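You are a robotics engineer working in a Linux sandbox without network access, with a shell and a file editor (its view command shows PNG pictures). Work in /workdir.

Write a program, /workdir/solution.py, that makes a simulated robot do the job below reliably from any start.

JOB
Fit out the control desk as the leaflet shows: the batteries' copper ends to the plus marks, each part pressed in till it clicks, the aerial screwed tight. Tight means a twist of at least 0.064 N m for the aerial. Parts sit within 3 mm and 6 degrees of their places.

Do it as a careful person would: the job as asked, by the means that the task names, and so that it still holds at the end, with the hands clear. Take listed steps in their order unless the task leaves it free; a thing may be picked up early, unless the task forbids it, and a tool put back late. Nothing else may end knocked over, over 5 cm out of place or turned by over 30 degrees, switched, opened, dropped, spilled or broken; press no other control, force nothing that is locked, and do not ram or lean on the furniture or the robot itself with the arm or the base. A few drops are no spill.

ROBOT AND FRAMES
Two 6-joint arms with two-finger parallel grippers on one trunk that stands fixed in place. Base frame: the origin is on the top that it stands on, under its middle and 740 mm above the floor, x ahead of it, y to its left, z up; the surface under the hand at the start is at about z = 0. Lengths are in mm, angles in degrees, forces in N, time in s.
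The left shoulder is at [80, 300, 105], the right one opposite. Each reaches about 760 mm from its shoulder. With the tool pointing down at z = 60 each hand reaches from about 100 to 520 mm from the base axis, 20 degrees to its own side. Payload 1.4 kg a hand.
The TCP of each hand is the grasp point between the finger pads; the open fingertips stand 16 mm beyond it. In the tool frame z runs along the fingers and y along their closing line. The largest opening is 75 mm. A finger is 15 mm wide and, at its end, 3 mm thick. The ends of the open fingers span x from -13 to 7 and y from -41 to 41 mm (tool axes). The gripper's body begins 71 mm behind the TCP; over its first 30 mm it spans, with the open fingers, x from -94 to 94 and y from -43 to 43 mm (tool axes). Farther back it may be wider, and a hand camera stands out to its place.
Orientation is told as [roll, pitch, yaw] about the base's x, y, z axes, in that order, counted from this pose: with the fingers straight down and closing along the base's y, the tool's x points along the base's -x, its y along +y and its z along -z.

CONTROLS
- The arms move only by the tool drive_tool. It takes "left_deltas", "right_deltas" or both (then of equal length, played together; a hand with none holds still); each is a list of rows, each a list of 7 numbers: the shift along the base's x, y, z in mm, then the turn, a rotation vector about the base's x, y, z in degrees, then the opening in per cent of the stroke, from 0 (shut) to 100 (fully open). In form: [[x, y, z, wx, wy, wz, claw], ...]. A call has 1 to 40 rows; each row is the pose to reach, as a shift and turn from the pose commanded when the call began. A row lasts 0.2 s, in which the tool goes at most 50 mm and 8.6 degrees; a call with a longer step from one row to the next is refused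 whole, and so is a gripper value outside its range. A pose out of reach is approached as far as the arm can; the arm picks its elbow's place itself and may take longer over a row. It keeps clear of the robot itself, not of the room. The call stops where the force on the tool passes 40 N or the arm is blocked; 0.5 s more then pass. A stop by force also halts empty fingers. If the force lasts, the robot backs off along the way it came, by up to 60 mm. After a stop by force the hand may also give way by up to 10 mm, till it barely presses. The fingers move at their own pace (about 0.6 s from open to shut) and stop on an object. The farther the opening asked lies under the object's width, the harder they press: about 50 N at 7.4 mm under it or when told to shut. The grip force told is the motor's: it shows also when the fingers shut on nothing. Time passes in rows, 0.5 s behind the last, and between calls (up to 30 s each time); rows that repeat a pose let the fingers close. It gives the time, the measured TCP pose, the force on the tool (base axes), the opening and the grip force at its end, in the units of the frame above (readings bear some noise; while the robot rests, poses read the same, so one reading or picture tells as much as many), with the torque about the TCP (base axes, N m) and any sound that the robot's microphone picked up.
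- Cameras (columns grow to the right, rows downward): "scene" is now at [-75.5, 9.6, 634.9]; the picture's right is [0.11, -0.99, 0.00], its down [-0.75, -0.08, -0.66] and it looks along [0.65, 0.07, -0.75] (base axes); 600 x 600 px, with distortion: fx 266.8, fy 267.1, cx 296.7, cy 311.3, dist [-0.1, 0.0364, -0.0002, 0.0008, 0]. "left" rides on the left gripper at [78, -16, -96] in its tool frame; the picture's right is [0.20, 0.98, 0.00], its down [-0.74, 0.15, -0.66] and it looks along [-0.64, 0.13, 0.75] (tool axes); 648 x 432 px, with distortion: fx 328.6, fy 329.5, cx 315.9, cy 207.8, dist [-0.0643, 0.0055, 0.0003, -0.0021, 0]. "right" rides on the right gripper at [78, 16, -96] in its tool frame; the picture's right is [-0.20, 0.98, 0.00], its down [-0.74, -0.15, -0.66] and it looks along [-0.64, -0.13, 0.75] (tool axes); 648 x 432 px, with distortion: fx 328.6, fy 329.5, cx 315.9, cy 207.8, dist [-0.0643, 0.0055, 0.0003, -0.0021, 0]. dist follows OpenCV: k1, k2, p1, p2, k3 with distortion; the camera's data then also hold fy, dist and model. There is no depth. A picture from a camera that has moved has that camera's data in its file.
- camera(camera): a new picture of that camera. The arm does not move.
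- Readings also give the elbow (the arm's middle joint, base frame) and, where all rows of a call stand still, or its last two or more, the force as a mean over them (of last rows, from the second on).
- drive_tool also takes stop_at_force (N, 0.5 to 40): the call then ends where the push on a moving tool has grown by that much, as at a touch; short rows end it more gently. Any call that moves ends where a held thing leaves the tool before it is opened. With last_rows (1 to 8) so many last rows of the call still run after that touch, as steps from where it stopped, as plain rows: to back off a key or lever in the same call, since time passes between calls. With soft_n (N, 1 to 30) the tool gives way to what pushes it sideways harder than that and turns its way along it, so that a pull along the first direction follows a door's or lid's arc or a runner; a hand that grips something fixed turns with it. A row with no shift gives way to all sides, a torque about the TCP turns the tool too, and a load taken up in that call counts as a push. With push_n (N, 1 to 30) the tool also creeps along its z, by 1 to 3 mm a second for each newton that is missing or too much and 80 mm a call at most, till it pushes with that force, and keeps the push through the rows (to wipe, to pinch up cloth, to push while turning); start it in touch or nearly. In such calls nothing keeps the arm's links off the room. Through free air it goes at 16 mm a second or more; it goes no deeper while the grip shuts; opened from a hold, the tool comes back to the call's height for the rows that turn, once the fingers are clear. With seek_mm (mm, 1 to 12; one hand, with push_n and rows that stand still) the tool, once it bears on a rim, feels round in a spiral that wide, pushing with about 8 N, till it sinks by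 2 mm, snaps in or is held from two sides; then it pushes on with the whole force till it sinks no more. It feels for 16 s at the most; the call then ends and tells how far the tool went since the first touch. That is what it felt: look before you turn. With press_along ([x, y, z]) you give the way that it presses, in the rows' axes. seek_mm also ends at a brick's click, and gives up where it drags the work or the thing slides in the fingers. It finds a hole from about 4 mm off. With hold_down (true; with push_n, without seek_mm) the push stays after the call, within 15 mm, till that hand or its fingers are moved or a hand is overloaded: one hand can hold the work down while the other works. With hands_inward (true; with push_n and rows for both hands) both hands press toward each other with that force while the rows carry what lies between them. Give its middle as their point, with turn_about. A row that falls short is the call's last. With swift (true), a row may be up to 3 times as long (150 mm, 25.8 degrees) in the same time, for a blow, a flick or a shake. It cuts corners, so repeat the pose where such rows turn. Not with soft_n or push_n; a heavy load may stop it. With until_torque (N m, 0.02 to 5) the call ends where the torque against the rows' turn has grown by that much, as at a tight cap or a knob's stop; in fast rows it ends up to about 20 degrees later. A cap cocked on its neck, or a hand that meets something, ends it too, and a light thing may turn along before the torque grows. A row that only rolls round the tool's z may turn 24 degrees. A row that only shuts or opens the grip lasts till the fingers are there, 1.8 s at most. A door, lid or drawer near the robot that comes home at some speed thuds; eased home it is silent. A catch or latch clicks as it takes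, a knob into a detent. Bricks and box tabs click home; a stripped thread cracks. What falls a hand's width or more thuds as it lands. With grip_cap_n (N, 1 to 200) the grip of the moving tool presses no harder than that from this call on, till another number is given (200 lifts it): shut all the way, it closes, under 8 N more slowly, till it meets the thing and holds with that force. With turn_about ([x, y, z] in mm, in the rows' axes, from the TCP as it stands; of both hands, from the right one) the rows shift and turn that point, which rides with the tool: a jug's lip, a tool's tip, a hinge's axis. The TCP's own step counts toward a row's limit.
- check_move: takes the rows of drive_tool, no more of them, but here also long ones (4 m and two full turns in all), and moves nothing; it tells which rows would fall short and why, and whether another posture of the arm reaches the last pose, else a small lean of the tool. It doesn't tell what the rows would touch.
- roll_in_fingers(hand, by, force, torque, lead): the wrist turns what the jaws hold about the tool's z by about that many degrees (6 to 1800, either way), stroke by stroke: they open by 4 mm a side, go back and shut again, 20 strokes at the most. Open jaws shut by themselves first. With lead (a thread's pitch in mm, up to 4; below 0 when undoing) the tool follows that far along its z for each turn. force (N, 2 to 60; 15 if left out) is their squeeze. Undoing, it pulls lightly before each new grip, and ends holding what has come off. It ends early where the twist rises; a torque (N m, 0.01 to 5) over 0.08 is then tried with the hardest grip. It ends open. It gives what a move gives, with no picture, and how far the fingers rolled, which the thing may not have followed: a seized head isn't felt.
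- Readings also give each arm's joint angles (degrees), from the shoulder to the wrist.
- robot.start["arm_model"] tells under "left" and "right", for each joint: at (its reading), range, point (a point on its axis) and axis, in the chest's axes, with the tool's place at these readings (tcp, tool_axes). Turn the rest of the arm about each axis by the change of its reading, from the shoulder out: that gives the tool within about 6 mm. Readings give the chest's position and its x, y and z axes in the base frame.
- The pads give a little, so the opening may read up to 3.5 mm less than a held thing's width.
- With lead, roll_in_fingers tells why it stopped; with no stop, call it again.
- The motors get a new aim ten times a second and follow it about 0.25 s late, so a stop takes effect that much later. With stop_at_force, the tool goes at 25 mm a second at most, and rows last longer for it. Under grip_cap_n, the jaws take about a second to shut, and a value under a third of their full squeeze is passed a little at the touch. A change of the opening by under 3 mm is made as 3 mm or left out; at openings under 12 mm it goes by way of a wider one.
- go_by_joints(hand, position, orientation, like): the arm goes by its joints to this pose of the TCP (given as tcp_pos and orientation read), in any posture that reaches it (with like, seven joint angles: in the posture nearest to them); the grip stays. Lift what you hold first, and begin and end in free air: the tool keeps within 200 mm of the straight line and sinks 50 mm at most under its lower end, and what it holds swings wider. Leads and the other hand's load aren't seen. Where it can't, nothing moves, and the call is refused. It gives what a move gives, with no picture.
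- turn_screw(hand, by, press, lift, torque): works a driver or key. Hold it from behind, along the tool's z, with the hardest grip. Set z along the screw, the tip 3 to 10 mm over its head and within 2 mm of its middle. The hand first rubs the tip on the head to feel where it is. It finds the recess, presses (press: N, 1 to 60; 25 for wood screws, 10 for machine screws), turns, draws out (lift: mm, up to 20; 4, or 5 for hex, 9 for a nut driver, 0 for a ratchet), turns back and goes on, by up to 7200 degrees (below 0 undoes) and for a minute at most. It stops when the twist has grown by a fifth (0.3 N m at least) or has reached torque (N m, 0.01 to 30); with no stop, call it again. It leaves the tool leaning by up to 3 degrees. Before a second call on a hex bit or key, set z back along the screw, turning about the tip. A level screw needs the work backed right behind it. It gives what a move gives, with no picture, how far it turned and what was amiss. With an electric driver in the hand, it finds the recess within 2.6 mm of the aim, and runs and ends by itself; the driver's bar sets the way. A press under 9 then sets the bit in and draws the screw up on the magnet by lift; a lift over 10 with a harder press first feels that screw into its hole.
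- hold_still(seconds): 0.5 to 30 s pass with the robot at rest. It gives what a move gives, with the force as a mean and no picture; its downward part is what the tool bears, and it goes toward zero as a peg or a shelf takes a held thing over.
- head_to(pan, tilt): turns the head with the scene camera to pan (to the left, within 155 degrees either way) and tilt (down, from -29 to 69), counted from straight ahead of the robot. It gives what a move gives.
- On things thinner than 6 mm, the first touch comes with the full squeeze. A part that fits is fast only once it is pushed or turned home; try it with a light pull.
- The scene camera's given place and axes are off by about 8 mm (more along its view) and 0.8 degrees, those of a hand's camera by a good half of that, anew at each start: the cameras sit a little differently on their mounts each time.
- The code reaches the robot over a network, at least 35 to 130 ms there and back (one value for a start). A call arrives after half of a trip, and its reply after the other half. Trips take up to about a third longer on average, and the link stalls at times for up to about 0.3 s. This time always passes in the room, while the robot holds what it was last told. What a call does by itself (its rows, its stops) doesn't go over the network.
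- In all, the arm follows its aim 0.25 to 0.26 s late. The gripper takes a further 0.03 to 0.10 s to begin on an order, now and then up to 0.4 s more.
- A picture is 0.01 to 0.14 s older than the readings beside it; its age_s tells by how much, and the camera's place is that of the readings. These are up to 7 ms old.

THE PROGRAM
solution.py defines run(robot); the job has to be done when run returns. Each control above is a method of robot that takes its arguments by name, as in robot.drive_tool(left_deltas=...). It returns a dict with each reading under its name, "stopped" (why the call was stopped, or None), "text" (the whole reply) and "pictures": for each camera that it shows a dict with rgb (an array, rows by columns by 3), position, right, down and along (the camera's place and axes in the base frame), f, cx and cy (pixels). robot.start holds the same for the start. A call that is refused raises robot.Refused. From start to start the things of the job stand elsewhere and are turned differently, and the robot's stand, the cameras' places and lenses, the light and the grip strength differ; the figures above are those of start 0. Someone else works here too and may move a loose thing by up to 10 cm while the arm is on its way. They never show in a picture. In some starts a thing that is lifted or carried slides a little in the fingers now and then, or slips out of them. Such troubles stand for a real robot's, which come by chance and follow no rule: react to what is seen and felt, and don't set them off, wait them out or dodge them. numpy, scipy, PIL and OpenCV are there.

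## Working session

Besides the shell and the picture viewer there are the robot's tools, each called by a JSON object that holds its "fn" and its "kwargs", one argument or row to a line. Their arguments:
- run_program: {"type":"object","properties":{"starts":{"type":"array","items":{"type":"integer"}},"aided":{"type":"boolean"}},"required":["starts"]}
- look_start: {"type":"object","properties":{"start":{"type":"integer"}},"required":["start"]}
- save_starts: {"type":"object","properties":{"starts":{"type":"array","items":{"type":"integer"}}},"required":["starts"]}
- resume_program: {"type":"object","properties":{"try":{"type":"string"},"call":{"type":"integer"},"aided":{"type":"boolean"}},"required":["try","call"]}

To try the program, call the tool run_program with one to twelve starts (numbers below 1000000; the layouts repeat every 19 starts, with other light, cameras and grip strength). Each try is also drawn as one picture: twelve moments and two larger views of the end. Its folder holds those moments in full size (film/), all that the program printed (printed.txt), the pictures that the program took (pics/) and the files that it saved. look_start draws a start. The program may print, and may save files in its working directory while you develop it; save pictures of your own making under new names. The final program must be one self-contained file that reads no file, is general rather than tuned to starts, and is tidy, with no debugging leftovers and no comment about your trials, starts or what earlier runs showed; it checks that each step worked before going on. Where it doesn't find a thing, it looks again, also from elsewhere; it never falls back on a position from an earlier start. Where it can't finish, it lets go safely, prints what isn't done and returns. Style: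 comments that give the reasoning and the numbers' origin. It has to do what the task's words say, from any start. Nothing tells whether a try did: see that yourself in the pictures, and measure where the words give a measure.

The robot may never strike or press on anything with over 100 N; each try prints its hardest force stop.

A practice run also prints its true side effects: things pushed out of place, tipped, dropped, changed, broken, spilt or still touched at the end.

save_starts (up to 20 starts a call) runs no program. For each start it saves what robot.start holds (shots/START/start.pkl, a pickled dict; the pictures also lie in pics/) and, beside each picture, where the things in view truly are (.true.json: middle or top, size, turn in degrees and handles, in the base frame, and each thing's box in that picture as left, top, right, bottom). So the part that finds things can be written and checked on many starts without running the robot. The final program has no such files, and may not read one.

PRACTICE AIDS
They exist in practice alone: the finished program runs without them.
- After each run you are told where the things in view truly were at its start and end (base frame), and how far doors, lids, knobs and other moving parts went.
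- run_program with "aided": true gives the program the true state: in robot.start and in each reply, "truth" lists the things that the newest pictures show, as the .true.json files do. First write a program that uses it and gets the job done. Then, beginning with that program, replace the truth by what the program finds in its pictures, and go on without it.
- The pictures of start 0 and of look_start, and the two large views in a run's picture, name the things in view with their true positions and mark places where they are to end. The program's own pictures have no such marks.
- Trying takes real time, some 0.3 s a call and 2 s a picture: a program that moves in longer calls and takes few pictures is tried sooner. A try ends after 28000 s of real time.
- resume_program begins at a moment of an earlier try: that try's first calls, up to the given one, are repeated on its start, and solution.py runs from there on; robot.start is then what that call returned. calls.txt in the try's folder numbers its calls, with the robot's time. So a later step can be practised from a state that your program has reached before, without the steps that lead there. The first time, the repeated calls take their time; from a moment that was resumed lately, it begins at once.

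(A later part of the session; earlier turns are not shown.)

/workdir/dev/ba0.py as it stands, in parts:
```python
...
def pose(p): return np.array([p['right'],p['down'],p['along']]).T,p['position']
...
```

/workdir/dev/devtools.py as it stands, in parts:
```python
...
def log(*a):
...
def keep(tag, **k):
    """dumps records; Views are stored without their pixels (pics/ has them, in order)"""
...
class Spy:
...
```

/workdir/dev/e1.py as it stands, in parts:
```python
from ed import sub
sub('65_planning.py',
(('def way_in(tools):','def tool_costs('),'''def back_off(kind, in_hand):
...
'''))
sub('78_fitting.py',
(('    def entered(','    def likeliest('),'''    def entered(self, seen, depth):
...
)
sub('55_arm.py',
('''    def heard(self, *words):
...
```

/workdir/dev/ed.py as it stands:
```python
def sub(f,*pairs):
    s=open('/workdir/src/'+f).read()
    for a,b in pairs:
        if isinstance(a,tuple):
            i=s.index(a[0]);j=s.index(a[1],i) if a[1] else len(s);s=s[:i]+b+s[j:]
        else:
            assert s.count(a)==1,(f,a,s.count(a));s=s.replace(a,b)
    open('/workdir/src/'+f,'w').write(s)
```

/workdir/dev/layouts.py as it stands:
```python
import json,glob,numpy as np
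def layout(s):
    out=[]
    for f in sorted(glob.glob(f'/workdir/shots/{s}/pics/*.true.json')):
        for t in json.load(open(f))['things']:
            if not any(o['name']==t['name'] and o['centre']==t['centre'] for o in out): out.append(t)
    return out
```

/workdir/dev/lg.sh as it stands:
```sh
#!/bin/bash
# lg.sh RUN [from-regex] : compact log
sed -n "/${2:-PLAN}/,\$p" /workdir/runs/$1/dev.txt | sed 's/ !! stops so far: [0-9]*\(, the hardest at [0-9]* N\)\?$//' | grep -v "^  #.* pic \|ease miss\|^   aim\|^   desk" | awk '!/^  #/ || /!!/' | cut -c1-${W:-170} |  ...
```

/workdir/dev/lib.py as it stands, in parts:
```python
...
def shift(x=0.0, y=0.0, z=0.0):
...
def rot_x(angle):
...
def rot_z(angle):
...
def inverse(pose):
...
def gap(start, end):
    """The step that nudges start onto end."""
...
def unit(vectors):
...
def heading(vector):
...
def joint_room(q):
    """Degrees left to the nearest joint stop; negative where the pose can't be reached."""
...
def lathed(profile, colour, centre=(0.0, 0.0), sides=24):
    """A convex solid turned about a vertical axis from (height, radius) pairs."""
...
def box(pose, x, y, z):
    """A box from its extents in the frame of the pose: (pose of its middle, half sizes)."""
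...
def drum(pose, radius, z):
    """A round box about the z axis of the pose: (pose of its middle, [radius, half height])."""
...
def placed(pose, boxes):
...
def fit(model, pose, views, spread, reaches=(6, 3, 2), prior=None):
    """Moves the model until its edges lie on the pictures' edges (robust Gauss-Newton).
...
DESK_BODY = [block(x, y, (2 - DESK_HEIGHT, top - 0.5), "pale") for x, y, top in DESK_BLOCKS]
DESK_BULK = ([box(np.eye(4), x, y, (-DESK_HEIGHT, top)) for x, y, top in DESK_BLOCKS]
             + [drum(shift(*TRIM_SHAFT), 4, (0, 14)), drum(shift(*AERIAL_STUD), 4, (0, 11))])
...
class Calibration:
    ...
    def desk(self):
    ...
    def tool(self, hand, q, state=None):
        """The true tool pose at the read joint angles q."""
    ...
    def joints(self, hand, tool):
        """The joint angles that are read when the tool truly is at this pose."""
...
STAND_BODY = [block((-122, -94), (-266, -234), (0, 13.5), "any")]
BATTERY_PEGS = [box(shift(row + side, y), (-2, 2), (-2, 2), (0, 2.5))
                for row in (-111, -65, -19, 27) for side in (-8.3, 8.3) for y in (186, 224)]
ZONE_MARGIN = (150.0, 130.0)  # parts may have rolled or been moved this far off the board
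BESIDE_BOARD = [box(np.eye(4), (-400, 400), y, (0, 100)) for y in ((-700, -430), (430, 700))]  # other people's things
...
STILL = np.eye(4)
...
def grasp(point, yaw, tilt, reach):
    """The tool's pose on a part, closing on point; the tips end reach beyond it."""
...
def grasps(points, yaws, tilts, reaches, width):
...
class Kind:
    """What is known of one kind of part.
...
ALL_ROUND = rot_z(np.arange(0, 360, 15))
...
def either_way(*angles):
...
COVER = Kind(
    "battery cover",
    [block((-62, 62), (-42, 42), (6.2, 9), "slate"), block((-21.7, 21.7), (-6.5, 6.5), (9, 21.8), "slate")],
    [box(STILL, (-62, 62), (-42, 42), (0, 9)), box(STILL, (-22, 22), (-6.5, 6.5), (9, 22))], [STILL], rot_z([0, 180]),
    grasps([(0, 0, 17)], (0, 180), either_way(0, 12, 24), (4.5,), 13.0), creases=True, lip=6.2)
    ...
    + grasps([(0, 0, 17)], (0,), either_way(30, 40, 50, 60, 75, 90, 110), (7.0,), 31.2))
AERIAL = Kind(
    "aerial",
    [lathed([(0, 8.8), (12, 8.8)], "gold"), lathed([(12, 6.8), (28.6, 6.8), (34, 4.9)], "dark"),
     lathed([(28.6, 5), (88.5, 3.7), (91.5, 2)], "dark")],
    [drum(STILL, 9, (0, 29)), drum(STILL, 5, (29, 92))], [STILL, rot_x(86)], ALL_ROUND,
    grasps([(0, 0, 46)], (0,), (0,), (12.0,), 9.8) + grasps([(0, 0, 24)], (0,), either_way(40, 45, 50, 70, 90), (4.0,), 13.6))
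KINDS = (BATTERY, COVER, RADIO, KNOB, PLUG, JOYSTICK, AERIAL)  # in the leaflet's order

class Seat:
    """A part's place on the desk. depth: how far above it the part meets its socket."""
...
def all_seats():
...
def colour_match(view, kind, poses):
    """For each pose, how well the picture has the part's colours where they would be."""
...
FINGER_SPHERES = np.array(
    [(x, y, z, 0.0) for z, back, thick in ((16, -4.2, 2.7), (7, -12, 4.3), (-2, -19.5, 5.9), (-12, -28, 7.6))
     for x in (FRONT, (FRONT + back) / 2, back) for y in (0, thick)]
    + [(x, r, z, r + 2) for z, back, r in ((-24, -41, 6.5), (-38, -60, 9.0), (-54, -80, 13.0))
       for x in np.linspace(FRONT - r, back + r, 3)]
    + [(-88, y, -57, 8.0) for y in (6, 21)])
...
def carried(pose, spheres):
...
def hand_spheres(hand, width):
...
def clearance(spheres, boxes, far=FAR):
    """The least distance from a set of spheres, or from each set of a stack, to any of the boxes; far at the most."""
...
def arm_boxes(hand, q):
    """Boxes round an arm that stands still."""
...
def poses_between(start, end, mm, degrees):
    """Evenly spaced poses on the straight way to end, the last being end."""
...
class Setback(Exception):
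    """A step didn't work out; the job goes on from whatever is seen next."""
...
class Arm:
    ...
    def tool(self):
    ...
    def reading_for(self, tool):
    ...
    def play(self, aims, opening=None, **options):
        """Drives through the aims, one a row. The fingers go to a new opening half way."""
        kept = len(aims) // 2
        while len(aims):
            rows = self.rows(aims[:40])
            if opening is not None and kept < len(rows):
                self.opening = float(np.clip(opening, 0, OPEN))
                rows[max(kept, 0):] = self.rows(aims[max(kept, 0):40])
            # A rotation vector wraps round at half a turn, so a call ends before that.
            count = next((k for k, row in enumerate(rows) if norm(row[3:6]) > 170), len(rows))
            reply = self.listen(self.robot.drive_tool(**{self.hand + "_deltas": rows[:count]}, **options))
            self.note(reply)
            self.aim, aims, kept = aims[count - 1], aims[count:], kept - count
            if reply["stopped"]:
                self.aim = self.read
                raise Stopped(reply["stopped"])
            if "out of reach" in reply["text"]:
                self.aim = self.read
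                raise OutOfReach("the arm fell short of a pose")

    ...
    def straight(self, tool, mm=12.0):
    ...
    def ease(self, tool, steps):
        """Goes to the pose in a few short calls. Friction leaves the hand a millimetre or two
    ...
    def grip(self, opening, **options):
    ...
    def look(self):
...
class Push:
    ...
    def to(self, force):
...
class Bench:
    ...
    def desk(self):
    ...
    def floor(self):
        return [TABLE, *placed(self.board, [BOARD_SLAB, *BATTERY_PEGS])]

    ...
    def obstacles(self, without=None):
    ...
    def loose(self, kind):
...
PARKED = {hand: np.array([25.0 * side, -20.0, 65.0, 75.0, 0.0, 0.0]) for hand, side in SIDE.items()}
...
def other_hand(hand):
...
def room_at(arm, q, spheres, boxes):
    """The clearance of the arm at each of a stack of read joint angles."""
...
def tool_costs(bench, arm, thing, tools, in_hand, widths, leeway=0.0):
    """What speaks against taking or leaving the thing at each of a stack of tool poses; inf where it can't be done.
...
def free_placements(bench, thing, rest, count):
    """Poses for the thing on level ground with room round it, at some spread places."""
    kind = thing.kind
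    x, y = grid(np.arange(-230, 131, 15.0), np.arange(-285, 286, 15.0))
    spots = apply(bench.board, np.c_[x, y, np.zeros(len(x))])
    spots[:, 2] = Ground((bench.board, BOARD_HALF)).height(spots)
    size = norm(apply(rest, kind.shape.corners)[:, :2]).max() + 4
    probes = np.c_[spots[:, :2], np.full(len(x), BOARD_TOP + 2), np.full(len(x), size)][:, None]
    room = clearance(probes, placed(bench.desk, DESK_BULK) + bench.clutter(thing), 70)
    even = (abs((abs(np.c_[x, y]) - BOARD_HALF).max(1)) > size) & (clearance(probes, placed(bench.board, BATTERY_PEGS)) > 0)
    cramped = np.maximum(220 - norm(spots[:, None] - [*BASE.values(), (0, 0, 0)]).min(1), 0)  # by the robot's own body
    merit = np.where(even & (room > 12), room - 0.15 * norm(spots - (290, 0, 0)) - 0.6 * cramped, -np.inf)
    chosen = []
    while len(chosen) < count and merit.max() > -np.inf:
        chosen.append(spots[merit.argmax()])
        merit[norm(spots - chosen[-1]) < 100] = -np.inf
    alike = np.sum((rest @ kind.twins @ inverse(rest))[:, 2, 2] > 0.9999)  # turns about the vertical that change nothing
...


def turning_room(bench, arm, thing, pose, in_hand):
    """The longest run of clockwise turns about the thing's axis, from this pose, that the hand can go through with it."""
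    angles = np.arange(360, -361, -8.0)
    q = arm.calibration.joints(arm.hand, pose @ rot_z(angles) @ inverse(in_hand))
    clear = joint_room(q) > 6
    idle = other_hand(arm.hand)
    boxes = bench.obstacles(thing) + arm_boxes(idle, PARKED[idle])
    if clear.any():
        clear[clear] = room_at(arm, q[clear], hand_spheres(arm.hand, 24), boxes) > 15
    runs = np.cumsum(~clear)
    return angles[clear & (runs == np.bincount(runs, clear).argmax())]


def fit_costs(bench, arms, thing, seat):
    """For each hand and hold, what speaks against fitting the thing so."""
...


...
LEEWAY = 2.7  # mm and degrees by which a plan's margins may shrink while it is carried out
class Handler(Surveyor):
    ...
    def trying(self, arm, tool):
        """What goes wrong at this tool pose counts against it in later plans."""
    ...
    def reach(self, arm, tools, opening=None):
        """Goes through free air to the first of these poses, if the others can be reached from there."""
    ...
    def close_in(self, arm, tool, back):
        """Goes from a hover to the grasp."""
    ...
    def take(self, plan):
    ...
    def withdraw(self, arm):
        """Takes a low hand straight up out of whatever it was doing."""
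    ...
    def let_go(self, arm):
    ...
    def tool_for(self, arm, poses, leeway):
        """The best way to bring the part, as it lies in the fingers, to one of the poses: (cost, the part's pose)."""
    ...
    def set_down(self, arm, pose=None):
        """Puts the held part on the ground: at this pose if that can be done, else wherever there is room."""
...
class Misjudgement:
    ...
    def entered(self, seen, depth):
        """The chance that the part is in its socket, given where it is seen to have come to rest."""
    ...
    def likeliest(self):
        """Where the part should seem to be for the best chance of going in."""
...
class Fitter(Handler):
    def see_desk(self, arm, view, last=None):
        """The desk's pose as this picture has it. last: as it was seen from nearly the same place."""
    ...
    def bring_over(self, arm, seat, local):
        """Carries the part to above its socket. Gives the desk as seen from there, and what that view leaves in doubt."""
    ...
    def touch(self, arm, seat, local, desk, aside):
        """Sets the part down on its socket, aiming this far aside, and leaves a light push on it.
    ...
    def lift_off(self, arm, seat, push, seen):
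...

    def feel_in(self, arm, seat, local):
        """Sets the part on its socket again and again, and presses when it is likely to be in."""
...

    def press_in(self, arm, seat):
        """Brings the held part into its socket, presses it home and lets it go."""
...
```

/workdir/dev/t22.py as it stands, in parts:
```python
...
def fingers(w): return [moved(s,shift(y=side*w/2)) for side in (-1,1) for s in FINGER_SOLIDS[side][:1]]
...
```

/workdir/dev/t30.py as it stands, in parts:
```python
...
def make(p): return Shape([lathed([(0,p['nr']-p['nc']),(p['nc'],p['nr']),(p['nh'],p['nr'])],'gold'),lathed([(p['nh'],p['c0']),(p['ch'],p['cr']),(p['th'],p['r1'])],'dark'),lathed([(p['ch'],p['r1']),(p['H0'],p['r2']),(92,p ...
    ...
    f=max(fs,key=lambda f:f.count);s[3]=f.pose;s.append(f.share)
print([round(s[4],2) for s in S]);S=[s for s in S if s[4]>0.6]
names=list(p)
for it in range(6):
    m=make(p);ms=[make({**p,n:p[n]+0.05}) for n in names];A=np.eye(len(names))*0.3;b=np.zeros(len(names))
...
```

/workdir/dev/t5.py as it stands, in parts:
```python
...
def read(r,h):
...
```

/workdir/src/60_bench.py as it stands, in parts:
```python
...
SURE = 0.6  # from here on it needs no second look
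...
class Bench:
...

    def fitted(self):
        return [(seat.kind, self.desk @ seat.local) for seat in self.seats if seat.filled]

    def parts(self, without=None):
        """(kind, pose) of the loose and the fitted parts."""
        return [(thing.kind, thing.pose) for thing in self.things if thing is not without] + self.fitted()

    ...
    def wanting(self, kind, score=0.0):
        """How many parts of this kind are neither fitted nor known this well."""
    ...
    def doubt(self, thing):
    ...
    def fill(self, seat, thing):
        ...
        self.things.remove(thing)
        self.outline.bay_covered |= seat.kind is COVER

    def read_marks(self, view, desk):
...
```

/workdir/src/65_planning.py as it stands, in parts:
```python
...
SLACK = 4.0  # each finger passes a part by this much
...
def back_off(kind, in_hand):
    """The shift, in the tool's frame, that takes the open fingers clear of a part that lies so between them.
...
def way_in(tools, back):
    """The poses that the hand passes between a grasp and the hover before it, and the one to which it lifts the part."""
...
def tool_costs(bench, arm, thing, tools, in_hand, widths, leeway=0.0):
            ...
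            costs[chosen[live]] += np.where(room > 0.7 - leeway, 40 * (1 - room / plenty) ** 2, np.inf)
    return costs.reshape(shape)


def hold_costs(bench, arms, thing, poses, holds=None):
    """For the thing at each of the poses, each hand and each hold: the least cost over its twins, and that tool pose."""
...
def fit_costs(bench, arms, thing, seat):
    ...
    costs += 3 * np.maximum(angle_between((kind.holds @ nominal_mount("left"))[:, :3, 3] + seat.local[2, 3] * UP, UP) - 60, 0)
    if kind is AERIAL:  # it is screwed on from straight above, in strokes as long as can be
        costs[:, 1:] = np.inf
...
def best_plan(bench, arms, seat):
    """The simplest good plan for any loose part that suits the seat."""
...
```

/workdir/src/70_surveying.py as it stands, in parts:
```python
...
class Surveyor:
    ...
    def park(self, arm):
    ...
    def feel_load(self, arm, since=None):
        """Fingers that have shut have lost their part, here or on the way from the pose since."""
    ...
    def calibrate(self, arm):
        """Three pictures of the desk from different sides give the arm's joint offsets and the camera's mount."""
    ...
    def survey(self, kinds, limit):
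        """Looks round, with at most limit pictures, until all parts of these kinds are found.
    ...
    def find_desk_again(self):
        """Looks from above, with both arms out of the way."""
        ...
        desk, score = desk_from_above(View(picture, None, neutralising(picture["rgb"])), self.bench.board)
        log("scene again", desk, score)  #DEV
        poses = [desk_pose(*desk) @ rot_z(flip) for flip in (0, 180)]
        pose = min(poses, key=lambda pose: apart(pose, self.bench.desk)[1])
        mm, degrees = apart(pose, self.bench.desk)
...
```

View /workdir/v/a.png

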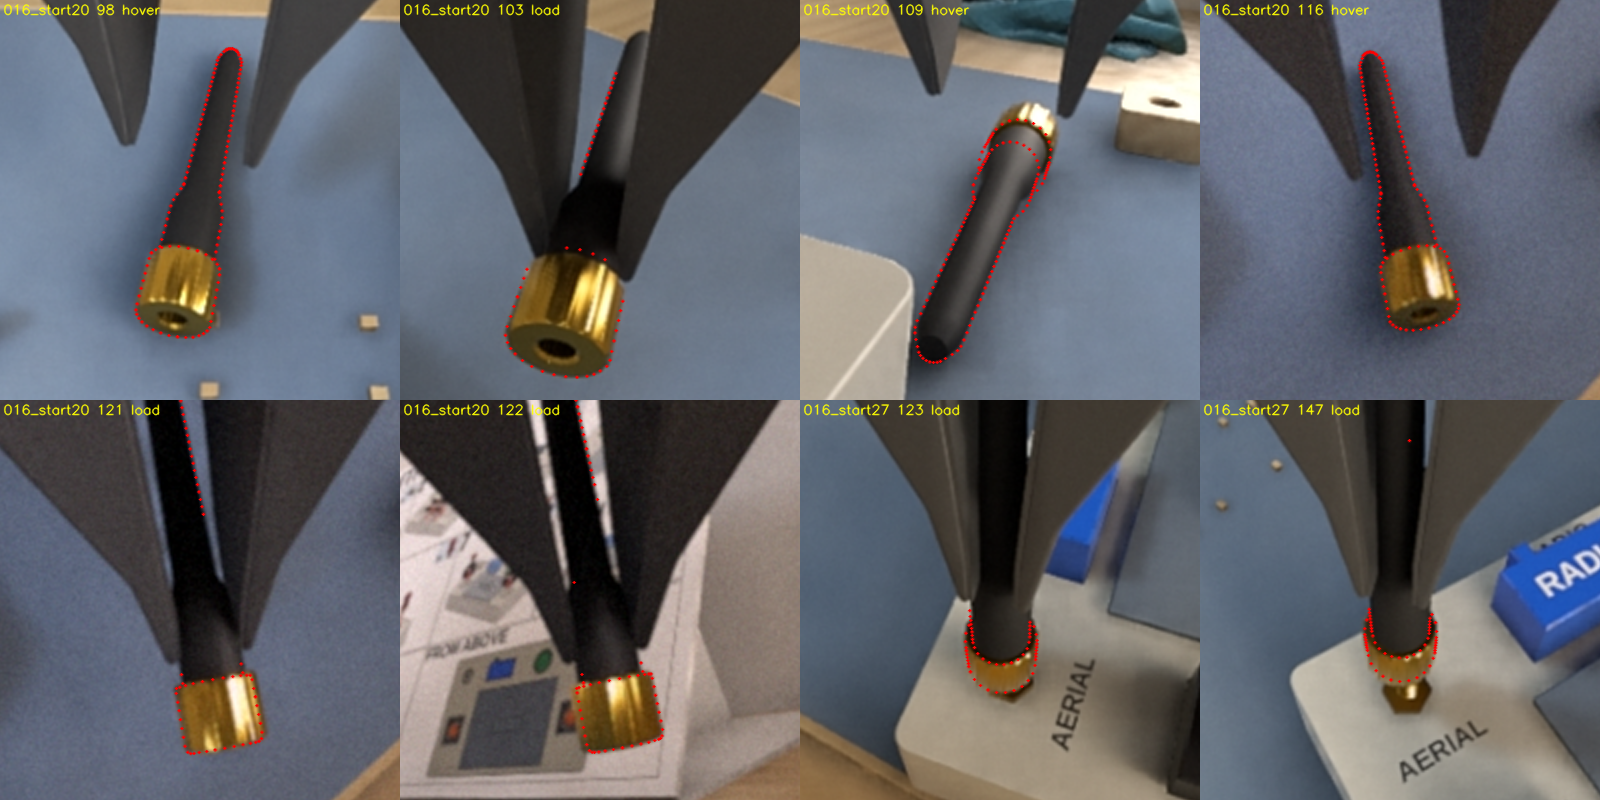

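```bash
cd /workdir/dev; sed -i 's/for it in range(6)/for it in range(14)/; s/nh=16\./nh=14.5/; s/^print(\[round(s\[4\],2) for s in S\]);//' t30.py; python3 t30.py | tail -3; cat > t31.py <<'EOF'
from t15 import *
for s in range(19):
    b,arms=make(s);seat=b.seats[-1];th=b.loose(AERIAL)[0];b.things=[th]
    for x in b.seats[:-1]: x.filled=True
    o=[]
    for tip in(23,38):
        h=grasp((0,0,tip+4),0,0,4)
        for arm in arms:
            ang=turning_room(b,arm,th,b.desk@seat.local,inverse(h))
            c=tool_costs(b,arm,th,b.desk@seat.local@rot_z(ang)@h,inverse(h),14.).min() if len(ang) else np.inf
            t=tool_costs(b,arm,th,th.pose@ALL_ROUND@h,inverse(h),14.).min()
            o.append(f'{arm.hand[0]}{tip}: {8*len(ang)-8:4d} fit {c:3.0f} take {t:3.0f} |')
    print(f'{s:2d}',(b.desk@seat.local)[:2,3].round(),*o)
EOF
python3 t31.py
```

```text
{'nr': 8.87, 'nc': 0.84, 'nh': 13.95, 'c0': 7.02, 'cr': 6.91, 'ch': 30.69, 'th': 35.87, 'r1': 5.05, 'r2': 3.95, 'H0': 88.03, 'r3': 2.45}
{'nr': 8.87, 'nc': 0.85, 'nh': 13.96, 'c0': 7.02, 'cr': 6.9, 'ch': 30.8, 'th': 35.77, 'r1': 5.05, 'r2': 3.95, 'H0': 88.04, 'r3': 2.45}
[0.05, 0.14, 0.11, 0.06, 0.08, 0.47, 0.29, 0.05, 0.05, 0.39, 0.18]
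 0 [388. 150.] l23:  224 fit   6 take   0 | r23:   -8 fit inf take inf | l38:  224 fit   9 take   0 | r38:   -8 fit inf take inf |
 1 [213. -21.] l23:  224 fit   5 take   0 | r23:  232 fit   4 take inf | l38:  224 fit   9 take   0 | r38:  232 fit   7 take inf |
 2 [235. 173.] l23:  240 fit   2 take   0 | r23:   -8 fit inf take inf | l38:  240 fit   6 take   0 | r38:   -8 fit inf take inf |
 3 [160. -36.] l23:  144 fit   7 take   0 | r23:  168 fit   3 take inf | l38:  144 fit  11 take   0 | r38:  168 fit   7 take inf |
 4 [377.  47.] l23:   88 fit  11 take   0 | r23:   -8 fit inf take inf | l38:   48 fit  15 take   0 | r38:   -8 fit inf take inf |
 5 [156.  45.] l23:  168 fit   3 take   0 | r23:  144 fit   8 take inf | l38:  168 fit   6 take   0 | r38:  144 fit  12 take inf |
 6 [374.  80.] l23:  224 fit   8 take   0 | r23:   -8 fit inf take inf | l38:   96 fit  12 take   0 | r38:   -8 fit inf take inf |
 7 [220.  10.] l23:  232 fit   4 take   0 | r23:  232 fit   5 take inf | l38:  232 fit   8 take   0 | r38:  232 fit   8 take inf |
 8 [201.  32.] l23:  232 fit   3 take   0 | r23:  232 fit   6 take inf | l38:  232 fit   7 take   0 | r38:  232 fit   9 take inf |
 9 [333. 106.] l23:  232 fit   4 take   0 | r23:   -8 fit inf take inf | l38:  232 fit   8 take   0 | r38:   -8 fit inf take inf |
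10 [374. 130.] l23:  232 fit   6 take   0 | r23:   -8 fit inf take inf | l38:  232 fit   9 take   0 | r38:   -8 fit inf take inf |
11 [174. 113.] l23:  240 fit   2 take   0 | r23:   40 fit inf take inf | l38:  240 fit   6 take   0 | r38:    8 fit inf take inf |
12 [374. 130.] l23:  232 fit   6 take   0 | r23:   -8 fit inf take inf | l38:  232 fit   9 take   0 | r38:   -8 fit inf take inf |
13 [336.  13.] l23:  232 fit  10 take   0 | r23:   56 fit  14 take inf | l38:   56 fit  14 take   0 | r38:   24 fit inf take inf |
14 [183.  36.] l23:  232 fit   3 take   0 | r23:  232 fit   6 take inf | l38:  232 fit   7 take   0 | r38:  232 fit   9 take inf |
15 [282. 132.] l23:  232 fit   3 take   0 | r23:   -8 fit inf take inf | l38:  232 fit   6 take   0 | r38:   -8 fit inf take inf |
16 [189. 112.] l23:  232 fit   2 take   0 | r23:   40 fit  16 take inf | l38:  232 fit   6 take   0 | r38:   16 fit inf take inf |
17 [192.  78.] l23:  240 fit   3 take   0 | r23:  232 fit  11 take inf | l38:  240 fit   6 take   0 | r38:   56 fit  14 take inf |
18 [369.  32.] l23:   72 fit  12 take   0 | r23:    8 fit inf take inf | l38:   40 fit inf take   0 | r38:   -8 fit inf take inf |
```

```bash
cd /workdir/dev; cat >> t30.py <<'EOF'
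for s in S:
    if s[1]=='hover': print(s[0],s[2].n,'axis slope %.1f'%np.degrees(np.arcsin(s[3][2,2])),'foot z %.1f'%s[3][2,3],round(s[4],2))
EOF
sed -i 's/for it in range(14)/for it in range(3)/; s/nh=14.5/nh=14./' t30.py; python3 t30.py | grep slope; grep -h "found aerial" ../runs/016*/dev.txt | awk '{print}' | cut -c1-110 | head -30
```

```text
016_start20 98 axis slope -3.6 foot z 16.6 0.92
016_start20 101 axis slope -3.3 foot z 16.0 0.87
016_start20 105 axis slope -2.0 foot z 14.4 0.89
016_start20 109 axis slope -4.2 foot z 23.4 0.75
016_start20 112 axis slope -3.0 foot z 15.7 1.0
016_start20 116 axis slope -3.2 foot z 16.1 0.88
016_start20 120 axis slope -3.1 foot z 16.8 0.88
016_start27 132 axis slope -3.9 foot z 18.8 0.93
016_start20 94 axis slope 87.2 foot z 9.5 0.68
016_start31 116 axis slope 88.4 foot z 7.4 0.69
    found aerial [338.2 316.6  56.3] up [-0. -0.  1.] 0.95 []
    found aerial [337.6 316.7  57.8] up [-0. -0.  1.] 0.62 ['aerial']
    found aerial [174.1 114.   60.6] up [-0. -0.  1.] 0.65 ['aerial']
    found aerial [393.8 260.9  23.3] up [-0.   1.   0.1] 0.54 []
    found aerial [385.4 209.7  55.2] up [-0. -0.  1.] 0.52 []
    found aerial [401.2 128.4  54.6] up [-0.  0.  1.] 0.45 []
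    found aerial [299.4 318.9  55.5] up [ 0. -0.  1.] 0.94 []
    found aerial [348.7 264.9  17.3] up [0.  1.  0.1] 0.68 []
    found aerial [298.3 271.7  22.1] up [0.  1.  0.1] 0.83 []
    found aerial [ 209.2 -126.    23.9] up [0.  1.  0.1] 0.66 ['aerial']
    found aerial [ 194.9 -125.    19.1] up [-0.   1.   0.1] 0.69 ['aerial']
    found aerial [ 193.2 -128.4   17.8] up [-0.   1.   0.1] 0.73 ['aerial']
    found aerial [ 199.5 -131.9   10.6] up [-0.  1.  0.] 0.74 ['aerial']
    found aerial [ 204.5 -131.3   18. ] up [-0.   1.   0.1] 0.6 ['aerial']
    found aerial [ 365.7 -218.1   51.8] up [-0. -0.  1.] 0.9 ['aerial']
    found aerial [304.5 291.7  14.8] up [ 0.   1.  -0.2] 0.79 []
    found aerial [294.5 266.7  55.1] up [-0.  0.  1.] 0.91 []
    found aerial [138.9  15.   55.2] up [ 0. -0.  1.] 0.48 []
    found aerial [126.4  37.5  14.4] up [ 0.   1.  -0.1] 0.49 []
    found aerial [121.1 -62.6  54.8] up [-0.  0.  1.] 0.43 []
    found aerial [346.9 221.5  55.2] up [-0. -0.  1.] 0.95 []
    found aerial [339.4 217.6  56.8] up [-0. -0.  1.] 0.7 ['aerial']
    found aerial [384.3 111.2  56.1] up [-0. -0.  1.] 0.57 []
    found aerial [325.6 174.1  22. ] up [0.  1.  0.1] 0.46 []
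    found aerial [340.9 155.7  54.6] up [0. 0. 1.] 0.76 []
    found aerial [330.7 324.1  53.3] up [ 0. -0.  1.] 0.95 []
    found aerial [315.3 201.3  22.7] up [-0.   1.   0.1] 0.82 []
    found aerial [288.1 256.1  53.5] up [-0.  0.  1.] 0.77 ['aerial']
    found aerial [277.3 259.6  58.2] up [-0.  0.  1.] 0.62 ['aerial']
    found aerial [486.  281.2  44.9] up [0. 0. 1.] 0.49 []
```

```bash
cd /workdir; for s in 19 20 22 23 27 31; do grep -h "seated" runs/016_start$s/dev.txt | sed 's/[][]/ /g' | awk '{printf "%s/%.2f/%.2f ", $4,$8,$9} END{print ""}'; done; grep -c "  touch" runs/016*/dev.txt; for a in "22 battery doesn't click" "23 plug doesn't click" "27 battery doesn't click"; do set -- $a; s=$1; shift; echo "== $s"; dev/lg.sh 016_start$s | grep -B24 -A1 -m1 "$*" | grep -v "load\|#" | cut -c1-110 | tail -12; done
```

```text
-1.6/0.79/0.93 -2.2/0.85/0.85 -1.6/0.88/0.74 -1./0.79/0.56 -0.4/0.88/0.70 0.1/0.85/0.78 -0.4/0.98/0.98 -2.2/0.67/0.51 -0.5/0.89/0.88 0.5/0.98/0.79 
-2.1/0.73/0.88 -2.1/0.77/0.92 -1.3/0.68/0.90 -1.1/0.75/0.88 -0.5/0.83/0.59 -0.4/0.93/0.68 -0.3/0.93/0.98 0.2/0.68/0.53 -0.2/0.99/0.87 0.1/0.90/0.89 
-0.2/0.46/0.63 -1.3/0.63/0.52 -1.8/0.64/0.93 -0.9/0.60/0.93 0./0.85/0.59 1.5/0.73/0.88 -0./0.98/0.98 0.1/0.76/0.53 -0.4/0.90/0.84 0.2/0.91/0.85 
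-2.2/0.84/0.93 -2./0.87/0.93 -2.9/0.87/0.94 -1.1/0.82/0.88 -0.1/0.81/0.48 0.4/0.90/0.76 0.4/0.99/0.98 1.1/0.56/0.53 0.9/0.97/0.89 -0.4/0.93/0.85 
-2.1/0.76/0.93 -1.1/0.70/0.93 -1.5/0.67/0.93 -1.1/0.61/0.92 -0.8/0.89/0.60 0.4/0.84/0.98 0.1/0.97/0.98 0.9/0.66/0.52 -0.4/0.94/0.83 0.1/0.88/0.92 
-1.1/0.73/0.69 -0.7/0.81/0.91 -1.2/0.75/0.91 -1.6/0.84/0.91 -0.2/0.85/0.45 0.4/0.95/0.73 -0.3/0.96/0.98 1./0.70/0.53 0.1/0.87/0.89 -0.6/0.89/0.85 
runs/016_start19/dev.txt:17
runs/016_start20/dev.txt:13
runs/016_start22/dev.txt:26
runs/016_start23/dev.txt:23
runs/016_start27/dev.txt:28
runs/016_start31/dev.txt:18
== 22
   chance 0.0
   touch [-0.9 -1.  10.5 -0.4  0.5  0. ] of 10 z 56.69
   chance 0.0
   touch [ 1.6  0.7  9.8 -3.8 13.2 -0.1] of 10 z 50.79
   chance 0.0
   touch [-1.4  0.9 10.4 -0.2  0.5 -0.1] of 10 z 56.59
   chance 0.0
   touch [ 1.6  0.6  9.3 -3.6 13.5 -0.1] of 10 z 50.29
   chance 0.0
   touch [-0.8  1.1 10.5 -0.1  0.2 -0.1] of 10 z 56.69
   chance 0.0
SETBACK the battery doesn't click home
== 23
   chance 0.0
   touch [ 0.9 -1.3 13.6 -0.3 -0.  -0.3] of 13 z 85.79
   chance 0.0
   touch [ 0.9  0.6 13.9 -0.1 -0.1 -0.4] of 13 z 85.93
   chance 0.0
   touch [-1.6 -0.8 14.  -0.4 -0.1 -0.1] of 13 z 86.16
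   chance 0.0
   touch [-1.   0.2 13.9 -0.3 -0.2 -0.1] of 13 z 86.2
   chance 0.0
   touch [ 0.9 -0.2 13.7 -0.3  0.1  0.1] of 13 z 86.0
   chance 0.0
SETBACK the arming plug doesn't click home
== 27
   chance 0.0
   touch [ 1.   2.6  6.6  0.6 -1.4  0. ] of 10 z 54.54
   chance 0.0
   touch [ 0.4  6.6  4.8  2.  -1.6  0.3] of 10 z 53.41
   chance 0.0
   touch [0.1 4.7 7.1 1.3 0.3 0.1] of 10 z 54.78
   chance 0.0
   touch [ 0.1  3.3  6.9  0.7 -0.   0.2] of 10 z 54.37
   chance 0.0
   touch [ 1.   5.9  4.9  1.9 -2.3  0. ] of 10 z 53.02
   chance 0.0
SETBACK the battery doesn't click home
```

```bash
cd /workdir/dev && cat > e2.py <<'EOF'
from ed import sub
sub('47_parts.py',
(('AERIAL = Kind(','KINDS = '),'''AERIAL = Kind(
    "aerial",
    [lathed([(0, 8.1), (0.9, 8.9), (14, 8.9)], "gold"), lathed([(14, 7), (30.8, 6.9), (35.8, 5)], "dark"),
     lathed([(30.8, 5.05), (88, 3.95), (92, 2.4)], "dark")],
    [drum(STILL, 9, (0, 31)), drum(STILL, 5, (31, 92))], [STILL, rot_x(93.6)], ALL_ROUND,
    grasps([(0, 0, 27)], (0,), (0,), (4.0,), 14.0) + grasps([(0, 0, 25)], (0,), either_way(40, 45, 50, 70, 90), (4.0,), 14.0))
'''))
sub('46_room.py',
('''BATTERY_PEGS = [box(shift(row + side, y), (-2, 2), (-2, 2), (0, 2.5))
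                for row in (-111, -65, -19, 27) for side in (-8.3, 8.3) for y in (186, 224)]
''','''PEGS = [drum(shift(30, 278), 3, (0, 11))]  # the aerial's, and those that keep the batteries from rolling
PEGS += [box(shift(row + side, y), (-2, 2), (-2, 2), (0, 2.5)) for row in (-111, -65, -19, 27) for side in (-8.3, 8.3) for y in (186, 224)]
'''))
sub('60_bench.py',('*BATTERY_PEGS','*PEGS'))
sub('65_planning.py',
('placed(bench.board, BATTERY_PEGS)) > 0)','placed(bench.board, PEGS)) > 8)'),
(('def turning_room(','def fit_costs('),'''def turning_room(bench, arm, thing, pose, in_hand):
    """The longest run of clockwise turns about the thing's axis, from this pose, that the hand can go through with it."""
    angles = np.arange(360, -361, -8.0)
    q = arm.calibration.joints(arm.hand, pose @ rot_z(angles) @ inverse(in_hand))
    clear = joint_room(q) > 6
    idle = other_hand(arm.hand)
    boxes = bench.obstacles(thing) + arm_boxes(idle, PARKED[idle])
    if clear.any():  # the fingers themselves pass well over the desk's other parts
        clear[clear] = room_at(arm, q[clear], hand_spheres(arm.hand, 0)[2 * len(FINGER_SPHERES):], boxes) > 15
    runs = np.cumsum(~clear)
    return angles[clear & (runs == np.bincount(runs, clear).argmax())]


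'''))
sub('55_arm.py',
('''        kept = len(aims) // 2
''','''        aims = [pose for a, b in zip([self.aim, *aims], aims) for pose in poses_between(a, b, 48.0, 8.4)]
        kept = len(aims) // 2
'''))
EOF
python3 - <<'EOF'
import sys;sys.path.insert(0,'.')
from lib import *
# how near do the fingers come to the other fitted parts while turning round the aerial?
h=grasp((0,0,27),0,0,4);seats=all_seats()
boxes=DESK_BULK+[b for s in seats[:-1] for b in placed(s.local,s.kind.bulk)]
a=np.arange(0,360,15)
print(dict(zip(a.tolist(),clearance(carried(seats[-1].local@rot_z(a)@h,hand_spheres('left',24)),boxes).round().tolist())))
EOF
```

```text
{0: 17.0, 15: 17.0, 30: 17.0, 45: 17.0, 60: 17.0, 75: 17.0, 90: 17.0, 105: 17.0, 120: 17.0, 135: 17.0, 150: 17.0, 165: 17.0, 180: 17.0, 195: 17.0, 210: 17.0, 225: 17.0, 240: 17.0, 255: 17.0, 270: 17.0, 285: 17.0, 300: 17.0, 315: 17.0, 330: 17.0, 345: 17.0}
```

```bash
cd /workdir/dev && python3 - <<'EOF'
s=open('e2.py').read()
s=s.replace('''    if clear.any():  # the fingers themselves pass well over the desk's other parts
        clear[clear] = room_at(arm, q[clear], hand_spheres(arm.hand, 0)[2 * len(FINGER_SPHERES):], boxes) > 15
''','''    if clear.any():
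        clear[clear] = room_at(arm, q[clear], hand_spheres(arm.hand, 24), boxes) > 12
''')
open('e2.py','w').write(s)
EOF
python3 e2.py && cat > e3.py <<'EOF'
from ed import sub
sub('65_planning.py',
(('def turning_room(','def fit_costs('),'''def turning_room(bench, arm, seat, in_hand):
    """The aerial's poses along the longest clockwise turn, in steps of 8 degrees, that the hand can make with it."""
    poses = seat.local @ rot_z(np.arange(360, -361, -8.0))
    q = arm.calibration.joints(arm.hand, bench.desk @ poses @ inverse(in_hand))
    clear = joint_room(q) > 6
    if clear.any():
        idle = other_hand(arm.hand)
        boxes = bench.obstacles(seat) + arm_boxes(idle, PARKED[idle])
        clear[clear] = room_at(arm, q[clear], hand_spheres(arm.hand, 24), boxes) > 12
    runs = np.cumsum(~clear)
    return poses[clear & (runs == np.bincount(runs, clear).argmax())]


'''),
(('    if kind is AERIAL:  # it is screwed','    return costs\n\n\nclass Plan'),'''    if kind is AERIAL:  # only from straight above can it be felt onto its stud
        costs[:, 1:] = np.inf
'''))
sub('60_bench.py',
('''    def fitted(self):
        return [(seat.kind, self.desk @ seat.local) for seat in self.seats if seat.filled]
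''','''    def fitted(self, without=None):
        return [(seat.kind, self.desk @ seat.local) for seat in self.seats if seat.filled and seat is not without]
'''),
('''        """(kind, pose) of the loose and the fitted parts."""''','''        """(kind, pose) of the loose and the fitted parts. without: a Thing or a Seat."""'''),
('if thing is not without] + self.fitted()','if thing is not without] + self.fitted(without)'),
('''        self.outline.bay_covered |= seat.kind is COVER
''','''        self.outline.bay_covered = seat.kind is COVER or self.outline.bay_covered
'''))
sub('78_fitting.py',
(('    def press_in(',None),'''    def fit_in(self, arm, seat, feel):
        """Brings the held part into its socket by the method feel, lets it go and looks at it."""
        bench, thing = self.bench, arm.load
        cost, pose = self.tool_for(arm, (bench.desk @ seat.local)[None], LEEWAY)
        if cost == np.inf:
            raise Setback(f"the {seat.kind.name} can't be fitted as it lies in the fingers")
        local = inverse(bench.desk) @ pose
        arm.sounds.clear()
        with self.trying(arm, pose @ inverse(arm.in_hand)):
            try:
                feel(arm, seat, local)
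            except Setback:
                if not arm.clicked or arm.load is None:  # after the click the part mustn't be lifted again
                    raise
        bench.fill(seat, thing)
        self.let_go(arm)
        self.inspect(arm, seat, local)

    def inspect(self, arm, seat, local):
        """How far above its seat the part is seen."""
        view = arm.look()
        desk = self.see_desk(arm, view)
        view.blockers = [(DESK_BODY, desk)]
        found = fit(seat.kind.shape, desk @ local, [view], [0.7, 0.7, 4, 2, 2, 2], (8, 5, 3, 2))
        log("   seated", gap(desk @ local, found.pose), found.share, colour_match(view, seat.kind, found.pose))  #DEV
        keep("seated", view=view, kind=seat.kind.name, pose=found.pose, desk=desk, width=arm.width, tool=arm.tool)  #DEV
        return gap(desk @ local, found.pose)[2]
'''),
('def feel_in(self','def press_in(self'))
EOF
python3 e3.py
cat > ../src/79_screwing.py <<'EOF'


# ---------------------------------------------------------------------------
# The aerial: onto its stud, then round and round in strokes of the wrist
# ---------------------------------------------------------------------------

THREAD = 1080.0  # degrees from where the thread takes to where it is tight
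THREAD_RISE = 3.0  # mm that the aerial sinks on that way
STROKE = 21  # poses, 8 degrees apart
TWIST = 0.09  # N m; 0.064 is asked for, and the reading errs by about 0.02
SQUEEZE = 20.0  # N; the pads then slip on the sleeve at about 0.15 N m, which spares the thread
SLEEVE = inverse(AERIAL.holds[0])  # how the aerial lies in the fingers that turn it
SLEEVE_OPEN = AERIAL.widths[0] + 2 * SLACK + 2


class Screwer(Fitter):
    turned = 0.0  # degrees that the aerial has been screwed on
    tight = False

    def put_on(self, arm, seat, local):
        """Slips the held aerial over its stud. Nothing clicks here, so this goes by feel: a first touch
        well to the side gives the height of the stud's top, and over the stud it sinks 5 mm below that."""
        desk, error = self.bring_over(arm, seat, local)
        # Along the pads' closing line a touch doesn't swing it in the fingers.
        aside, top = 3.5 * unit(arm.tool[:3, 1] * [1, 1, 0]), -np.inf
        for _ in range(8):
            push, desk, seen = self.touch(arm, seat, local, desk, aside)
            heights = np.array([arm.tool[2, 3], seen[2]])  # as felt and as seen
            if (top - heights > (3.0, 1.5)).all():
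                push.to(0.0)
                self.turned = 0.0
                return
            error.entered(seen, seat.depth)
            self.lift_off(arm, seat, push, seen)
            aside, top = error.likeliest(), heights
        raise Setback("the aerial doesn't go onto its stud")

    def stroke(self, arm, tools):
        """Takes the aerial at the first of the tool poses and turns it till the last, or till the twist rises.

        Ends open and turned back. Gives how far it turned.
        """
        arm.ease(tools[0], 1)
        aims = arm.reading_for(tools)
        aims[:, :3, 3] += (arm.aim - aims[0])[:3, 3]  # the arm's sag stays made up for
        try:
            arm.grip(0, grip_cap_n=SQUEEZE)
            if not 6 < arm.width < AERIAL.widths[0] + 1.5:  # the rod above the sleeve will do as well
                raise Setback("the fingers missed the aerial")
            start = arm.read
            with suppress(Stopped):
                # Aiming 2.5 mm low keeps a light push on it, so that the thread takes.
                arm.play(shift(z=-2.5) @ aims[[*range(1, len(aims)), -1]], until_torque=TWIST)
            turned = -gap(start, arm.read)[5]
            log("   stroke", turned, self.turned, "M", arm.moment * 1000, "F", arm.force, "w", arm.width, arm.sounds)  #DEV
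            self.turned += turned
        finally:
            arm.grip(SLEEVE_OPEN, grip_cap_n=200)
        arm.play(aims[min(max(round(turned / 8), 0), len(aims) - 1)::-1])
        return turned

    def tighten(self, seat):
        """It is tight once, near the thread's end, the twist has stopped three strokes in a row at their start."""
        bench, back = self.bench, back_off(AERIAL, SLEEVE)
        ways = [turning_room(bench, arm, seat, SLEEVE) for arm in self.arms]
        poses, arm = max(zip(ways, self.arms), key=lambda way: min(len(way[0]), STROKE) - 0.1 * abs(way[1].tool[2, 3]) / 1000)
        if len(poses) < 4:
            raise Setback("there is no room to turn the aerial")
        holds = poses[max(len(poses) - STROKE, 0) // 2:][:STROKE] @ inverse(SLEEVE)
        span = 8.0 * (len(holds) - 1)

        def tools(desk):
            return shift(z=THREAD_RISE * max(1 - self.turned / THREAD, 0)) @ desk @ holds

        self.reach(arm, way_in(tools(bench.desk)[0], back)[[3, 0]], SLEEVE_OPEN)
        desk, stops = self.see_desk(arm, arm.look()), 0
        self.close_in(arm, tools(desk)[0], back)
        try:
            for _ in range(int(1.5 * THREAD / span) + 6):
                stops = stops + 1 if self.stroke(arm, tools(desk)) < min(0.75 * span, 50) else 0
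                if stops == 3:
                    break
                desk = self.see_desk(arm, arm.look(), desk)
            self.tight = stops == 3 and self.turned > 0.8 * THREAD
            self.extra(arm, tools(desk))  #DEV
        finally:
            arm.straight(arm.tool @ shift(*back), 9.0)
        self.inspect(arm, seat, seat.local)  #DEV
        if not self.tight:
            raise Setback("the aerial doesn't come tight as it should")

    def extra(self, arm, tools): pass  #DEV
EOF
cat > ../src/80_job.py <<'EOF'


# ---------------------------------------------------------------------------
# The job
# ---------------------------------------------------------------------------

SETBACKS = 10  # as many as one seat may cost


class Job(Screwer):
    def prepare(self):
        for arm in self.arms:
            self.calibrate(arm)
        self.survey(KINDS, 14)
        self.bench.surveyed = True
        log("SURVEY", self.bench.plus, [int(self.bench.wanting(kind)) for kind in KINDS], self.bench.board[:2, 3], heading(self.bench.board[:2, 0]))  #DEV

    def done(self, seat):
        return seat.filled and (seat.kind is not AERIAL or self.tight)

    def step(self, seat):
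        """One move toward filling the seat, from whatever the state of things is."""
        bench = self.bench
        if bench.desk_in_doubt:
            self.find_desk_again()
        for arm in self.arms:
            self.feel_load(arm)
            if arm.load is not None:
                self.set_down(arm)
        if seat.filled:
            return self.tighten(seat)
        if bench.wanting(seat.kind, SURE):
            self.survey([seat.kind], 5)
        plan = best_plan(bench, self.arms, seat)
        if plan is None:
            bench.failures.clear()
            for thing in bench.loose(seat.kind):
                bench.doubt(thing)
            raise Setback(f"no {seat.kind.name} is found that can be taken")
        log("PLAN", seat.kind.name, plan.thing.place, plan.arm.hand, plan.hold, plan.cost, plan.stopover is not None)  #DEV
        self.take(plan)
        if plan.stopover is None:
            self.fit_in(plan.arm, seat, self.put_on if seat.kind is AERIAL else self.press_in)
        else:
            self.set_down(plan.arm, plan.stopover)

    def fill(self, seat):
        for _ in range(SETBACKS):
            try:
                self.step(seat)
            except (Setback, self.robot.Refused) as setback:
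                log("SETBACK", setback)  #DEV
                print(f"{seat.kind.name}: {setback}")
                for arm in self.arms:
                    self.withdraw(arm)
            if self.done(seat):
                return True
        return False

    def clear_away(self):
        for arm in self.arms:
            with suppress(Setback, self.robot.Refused):
                if arm.load is not None:
                    self.set_down(arm)
            with suppress(Setback, self.robot.Refused):
                self.park(arm)


def run(robot):
    robot = Spy(robot)  #DEV
    job = Job(robot)
    job.prepare()
    for seat in job.bench.seats:
        if not job.fill(seat):
            break
    job.clear_away()
    missing = [seat.kind.name for seat in job.bench.seats if not job.done(seat)]
    print("Not fitted: " + ", ".join(missing) if missing else "The desk is fitted out.")
    print("t", robot.t, "cpu %.0f" % _time.process_time(), "pics", robot.pics)  #DEV
EOF
sed -i 's/^        for _ in range(10)//' ../src/80_job.py
python3 - <<'EOF'
from ed import sub
sub('70_surveying.py',('''        log("scene again", desk, score)  #DEV
''','''        log("scene again", desk, score)  #DEV
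        self.bench.desk_in_doubt = False
'''))
EOF
cat > exp10.py <<'EOF'
def _extra(self,arm,tools):
    global SQUEEZE,TWIST
    if self.tight and self.robot.start['left_gripper_width']>0:
        for SQUEEZE,TWIST in((20,3),(30,3),(200,3),(200,3)): self.stroke(arm,tools[:9])
    print(arm.sounds,self.turned)
Screwer.extra=_extra
def run(robot):
    robot=Spy(robot);job=Job(robot);job.prepare();print(job.fill(job.bench.seats[-1]),robot.t)
EOF
python3 build.py exp10.py; cat t27.py | head -30
```

```text
from data import *
ims=[]
for spec in sys.argv[1:]:
    run,ns=spec.split(':');ns=list(map(int,ns.split(',')))
    for t,k in records(run,['load']):
        v=k['view']
        if v.n in ns:
            kind=K[k['kind']];cover_hand(v,k['tool'],k['width']);_,px,_,_=v.edges_of(kind.shape,k['pose'])
            ims.append(crop(v,apply(k['pose'],[kind.middle])[0],66,3,[(px,(0,255,0))],f'{run[4:]} {v.n}'))
sheet(ims,4)
```

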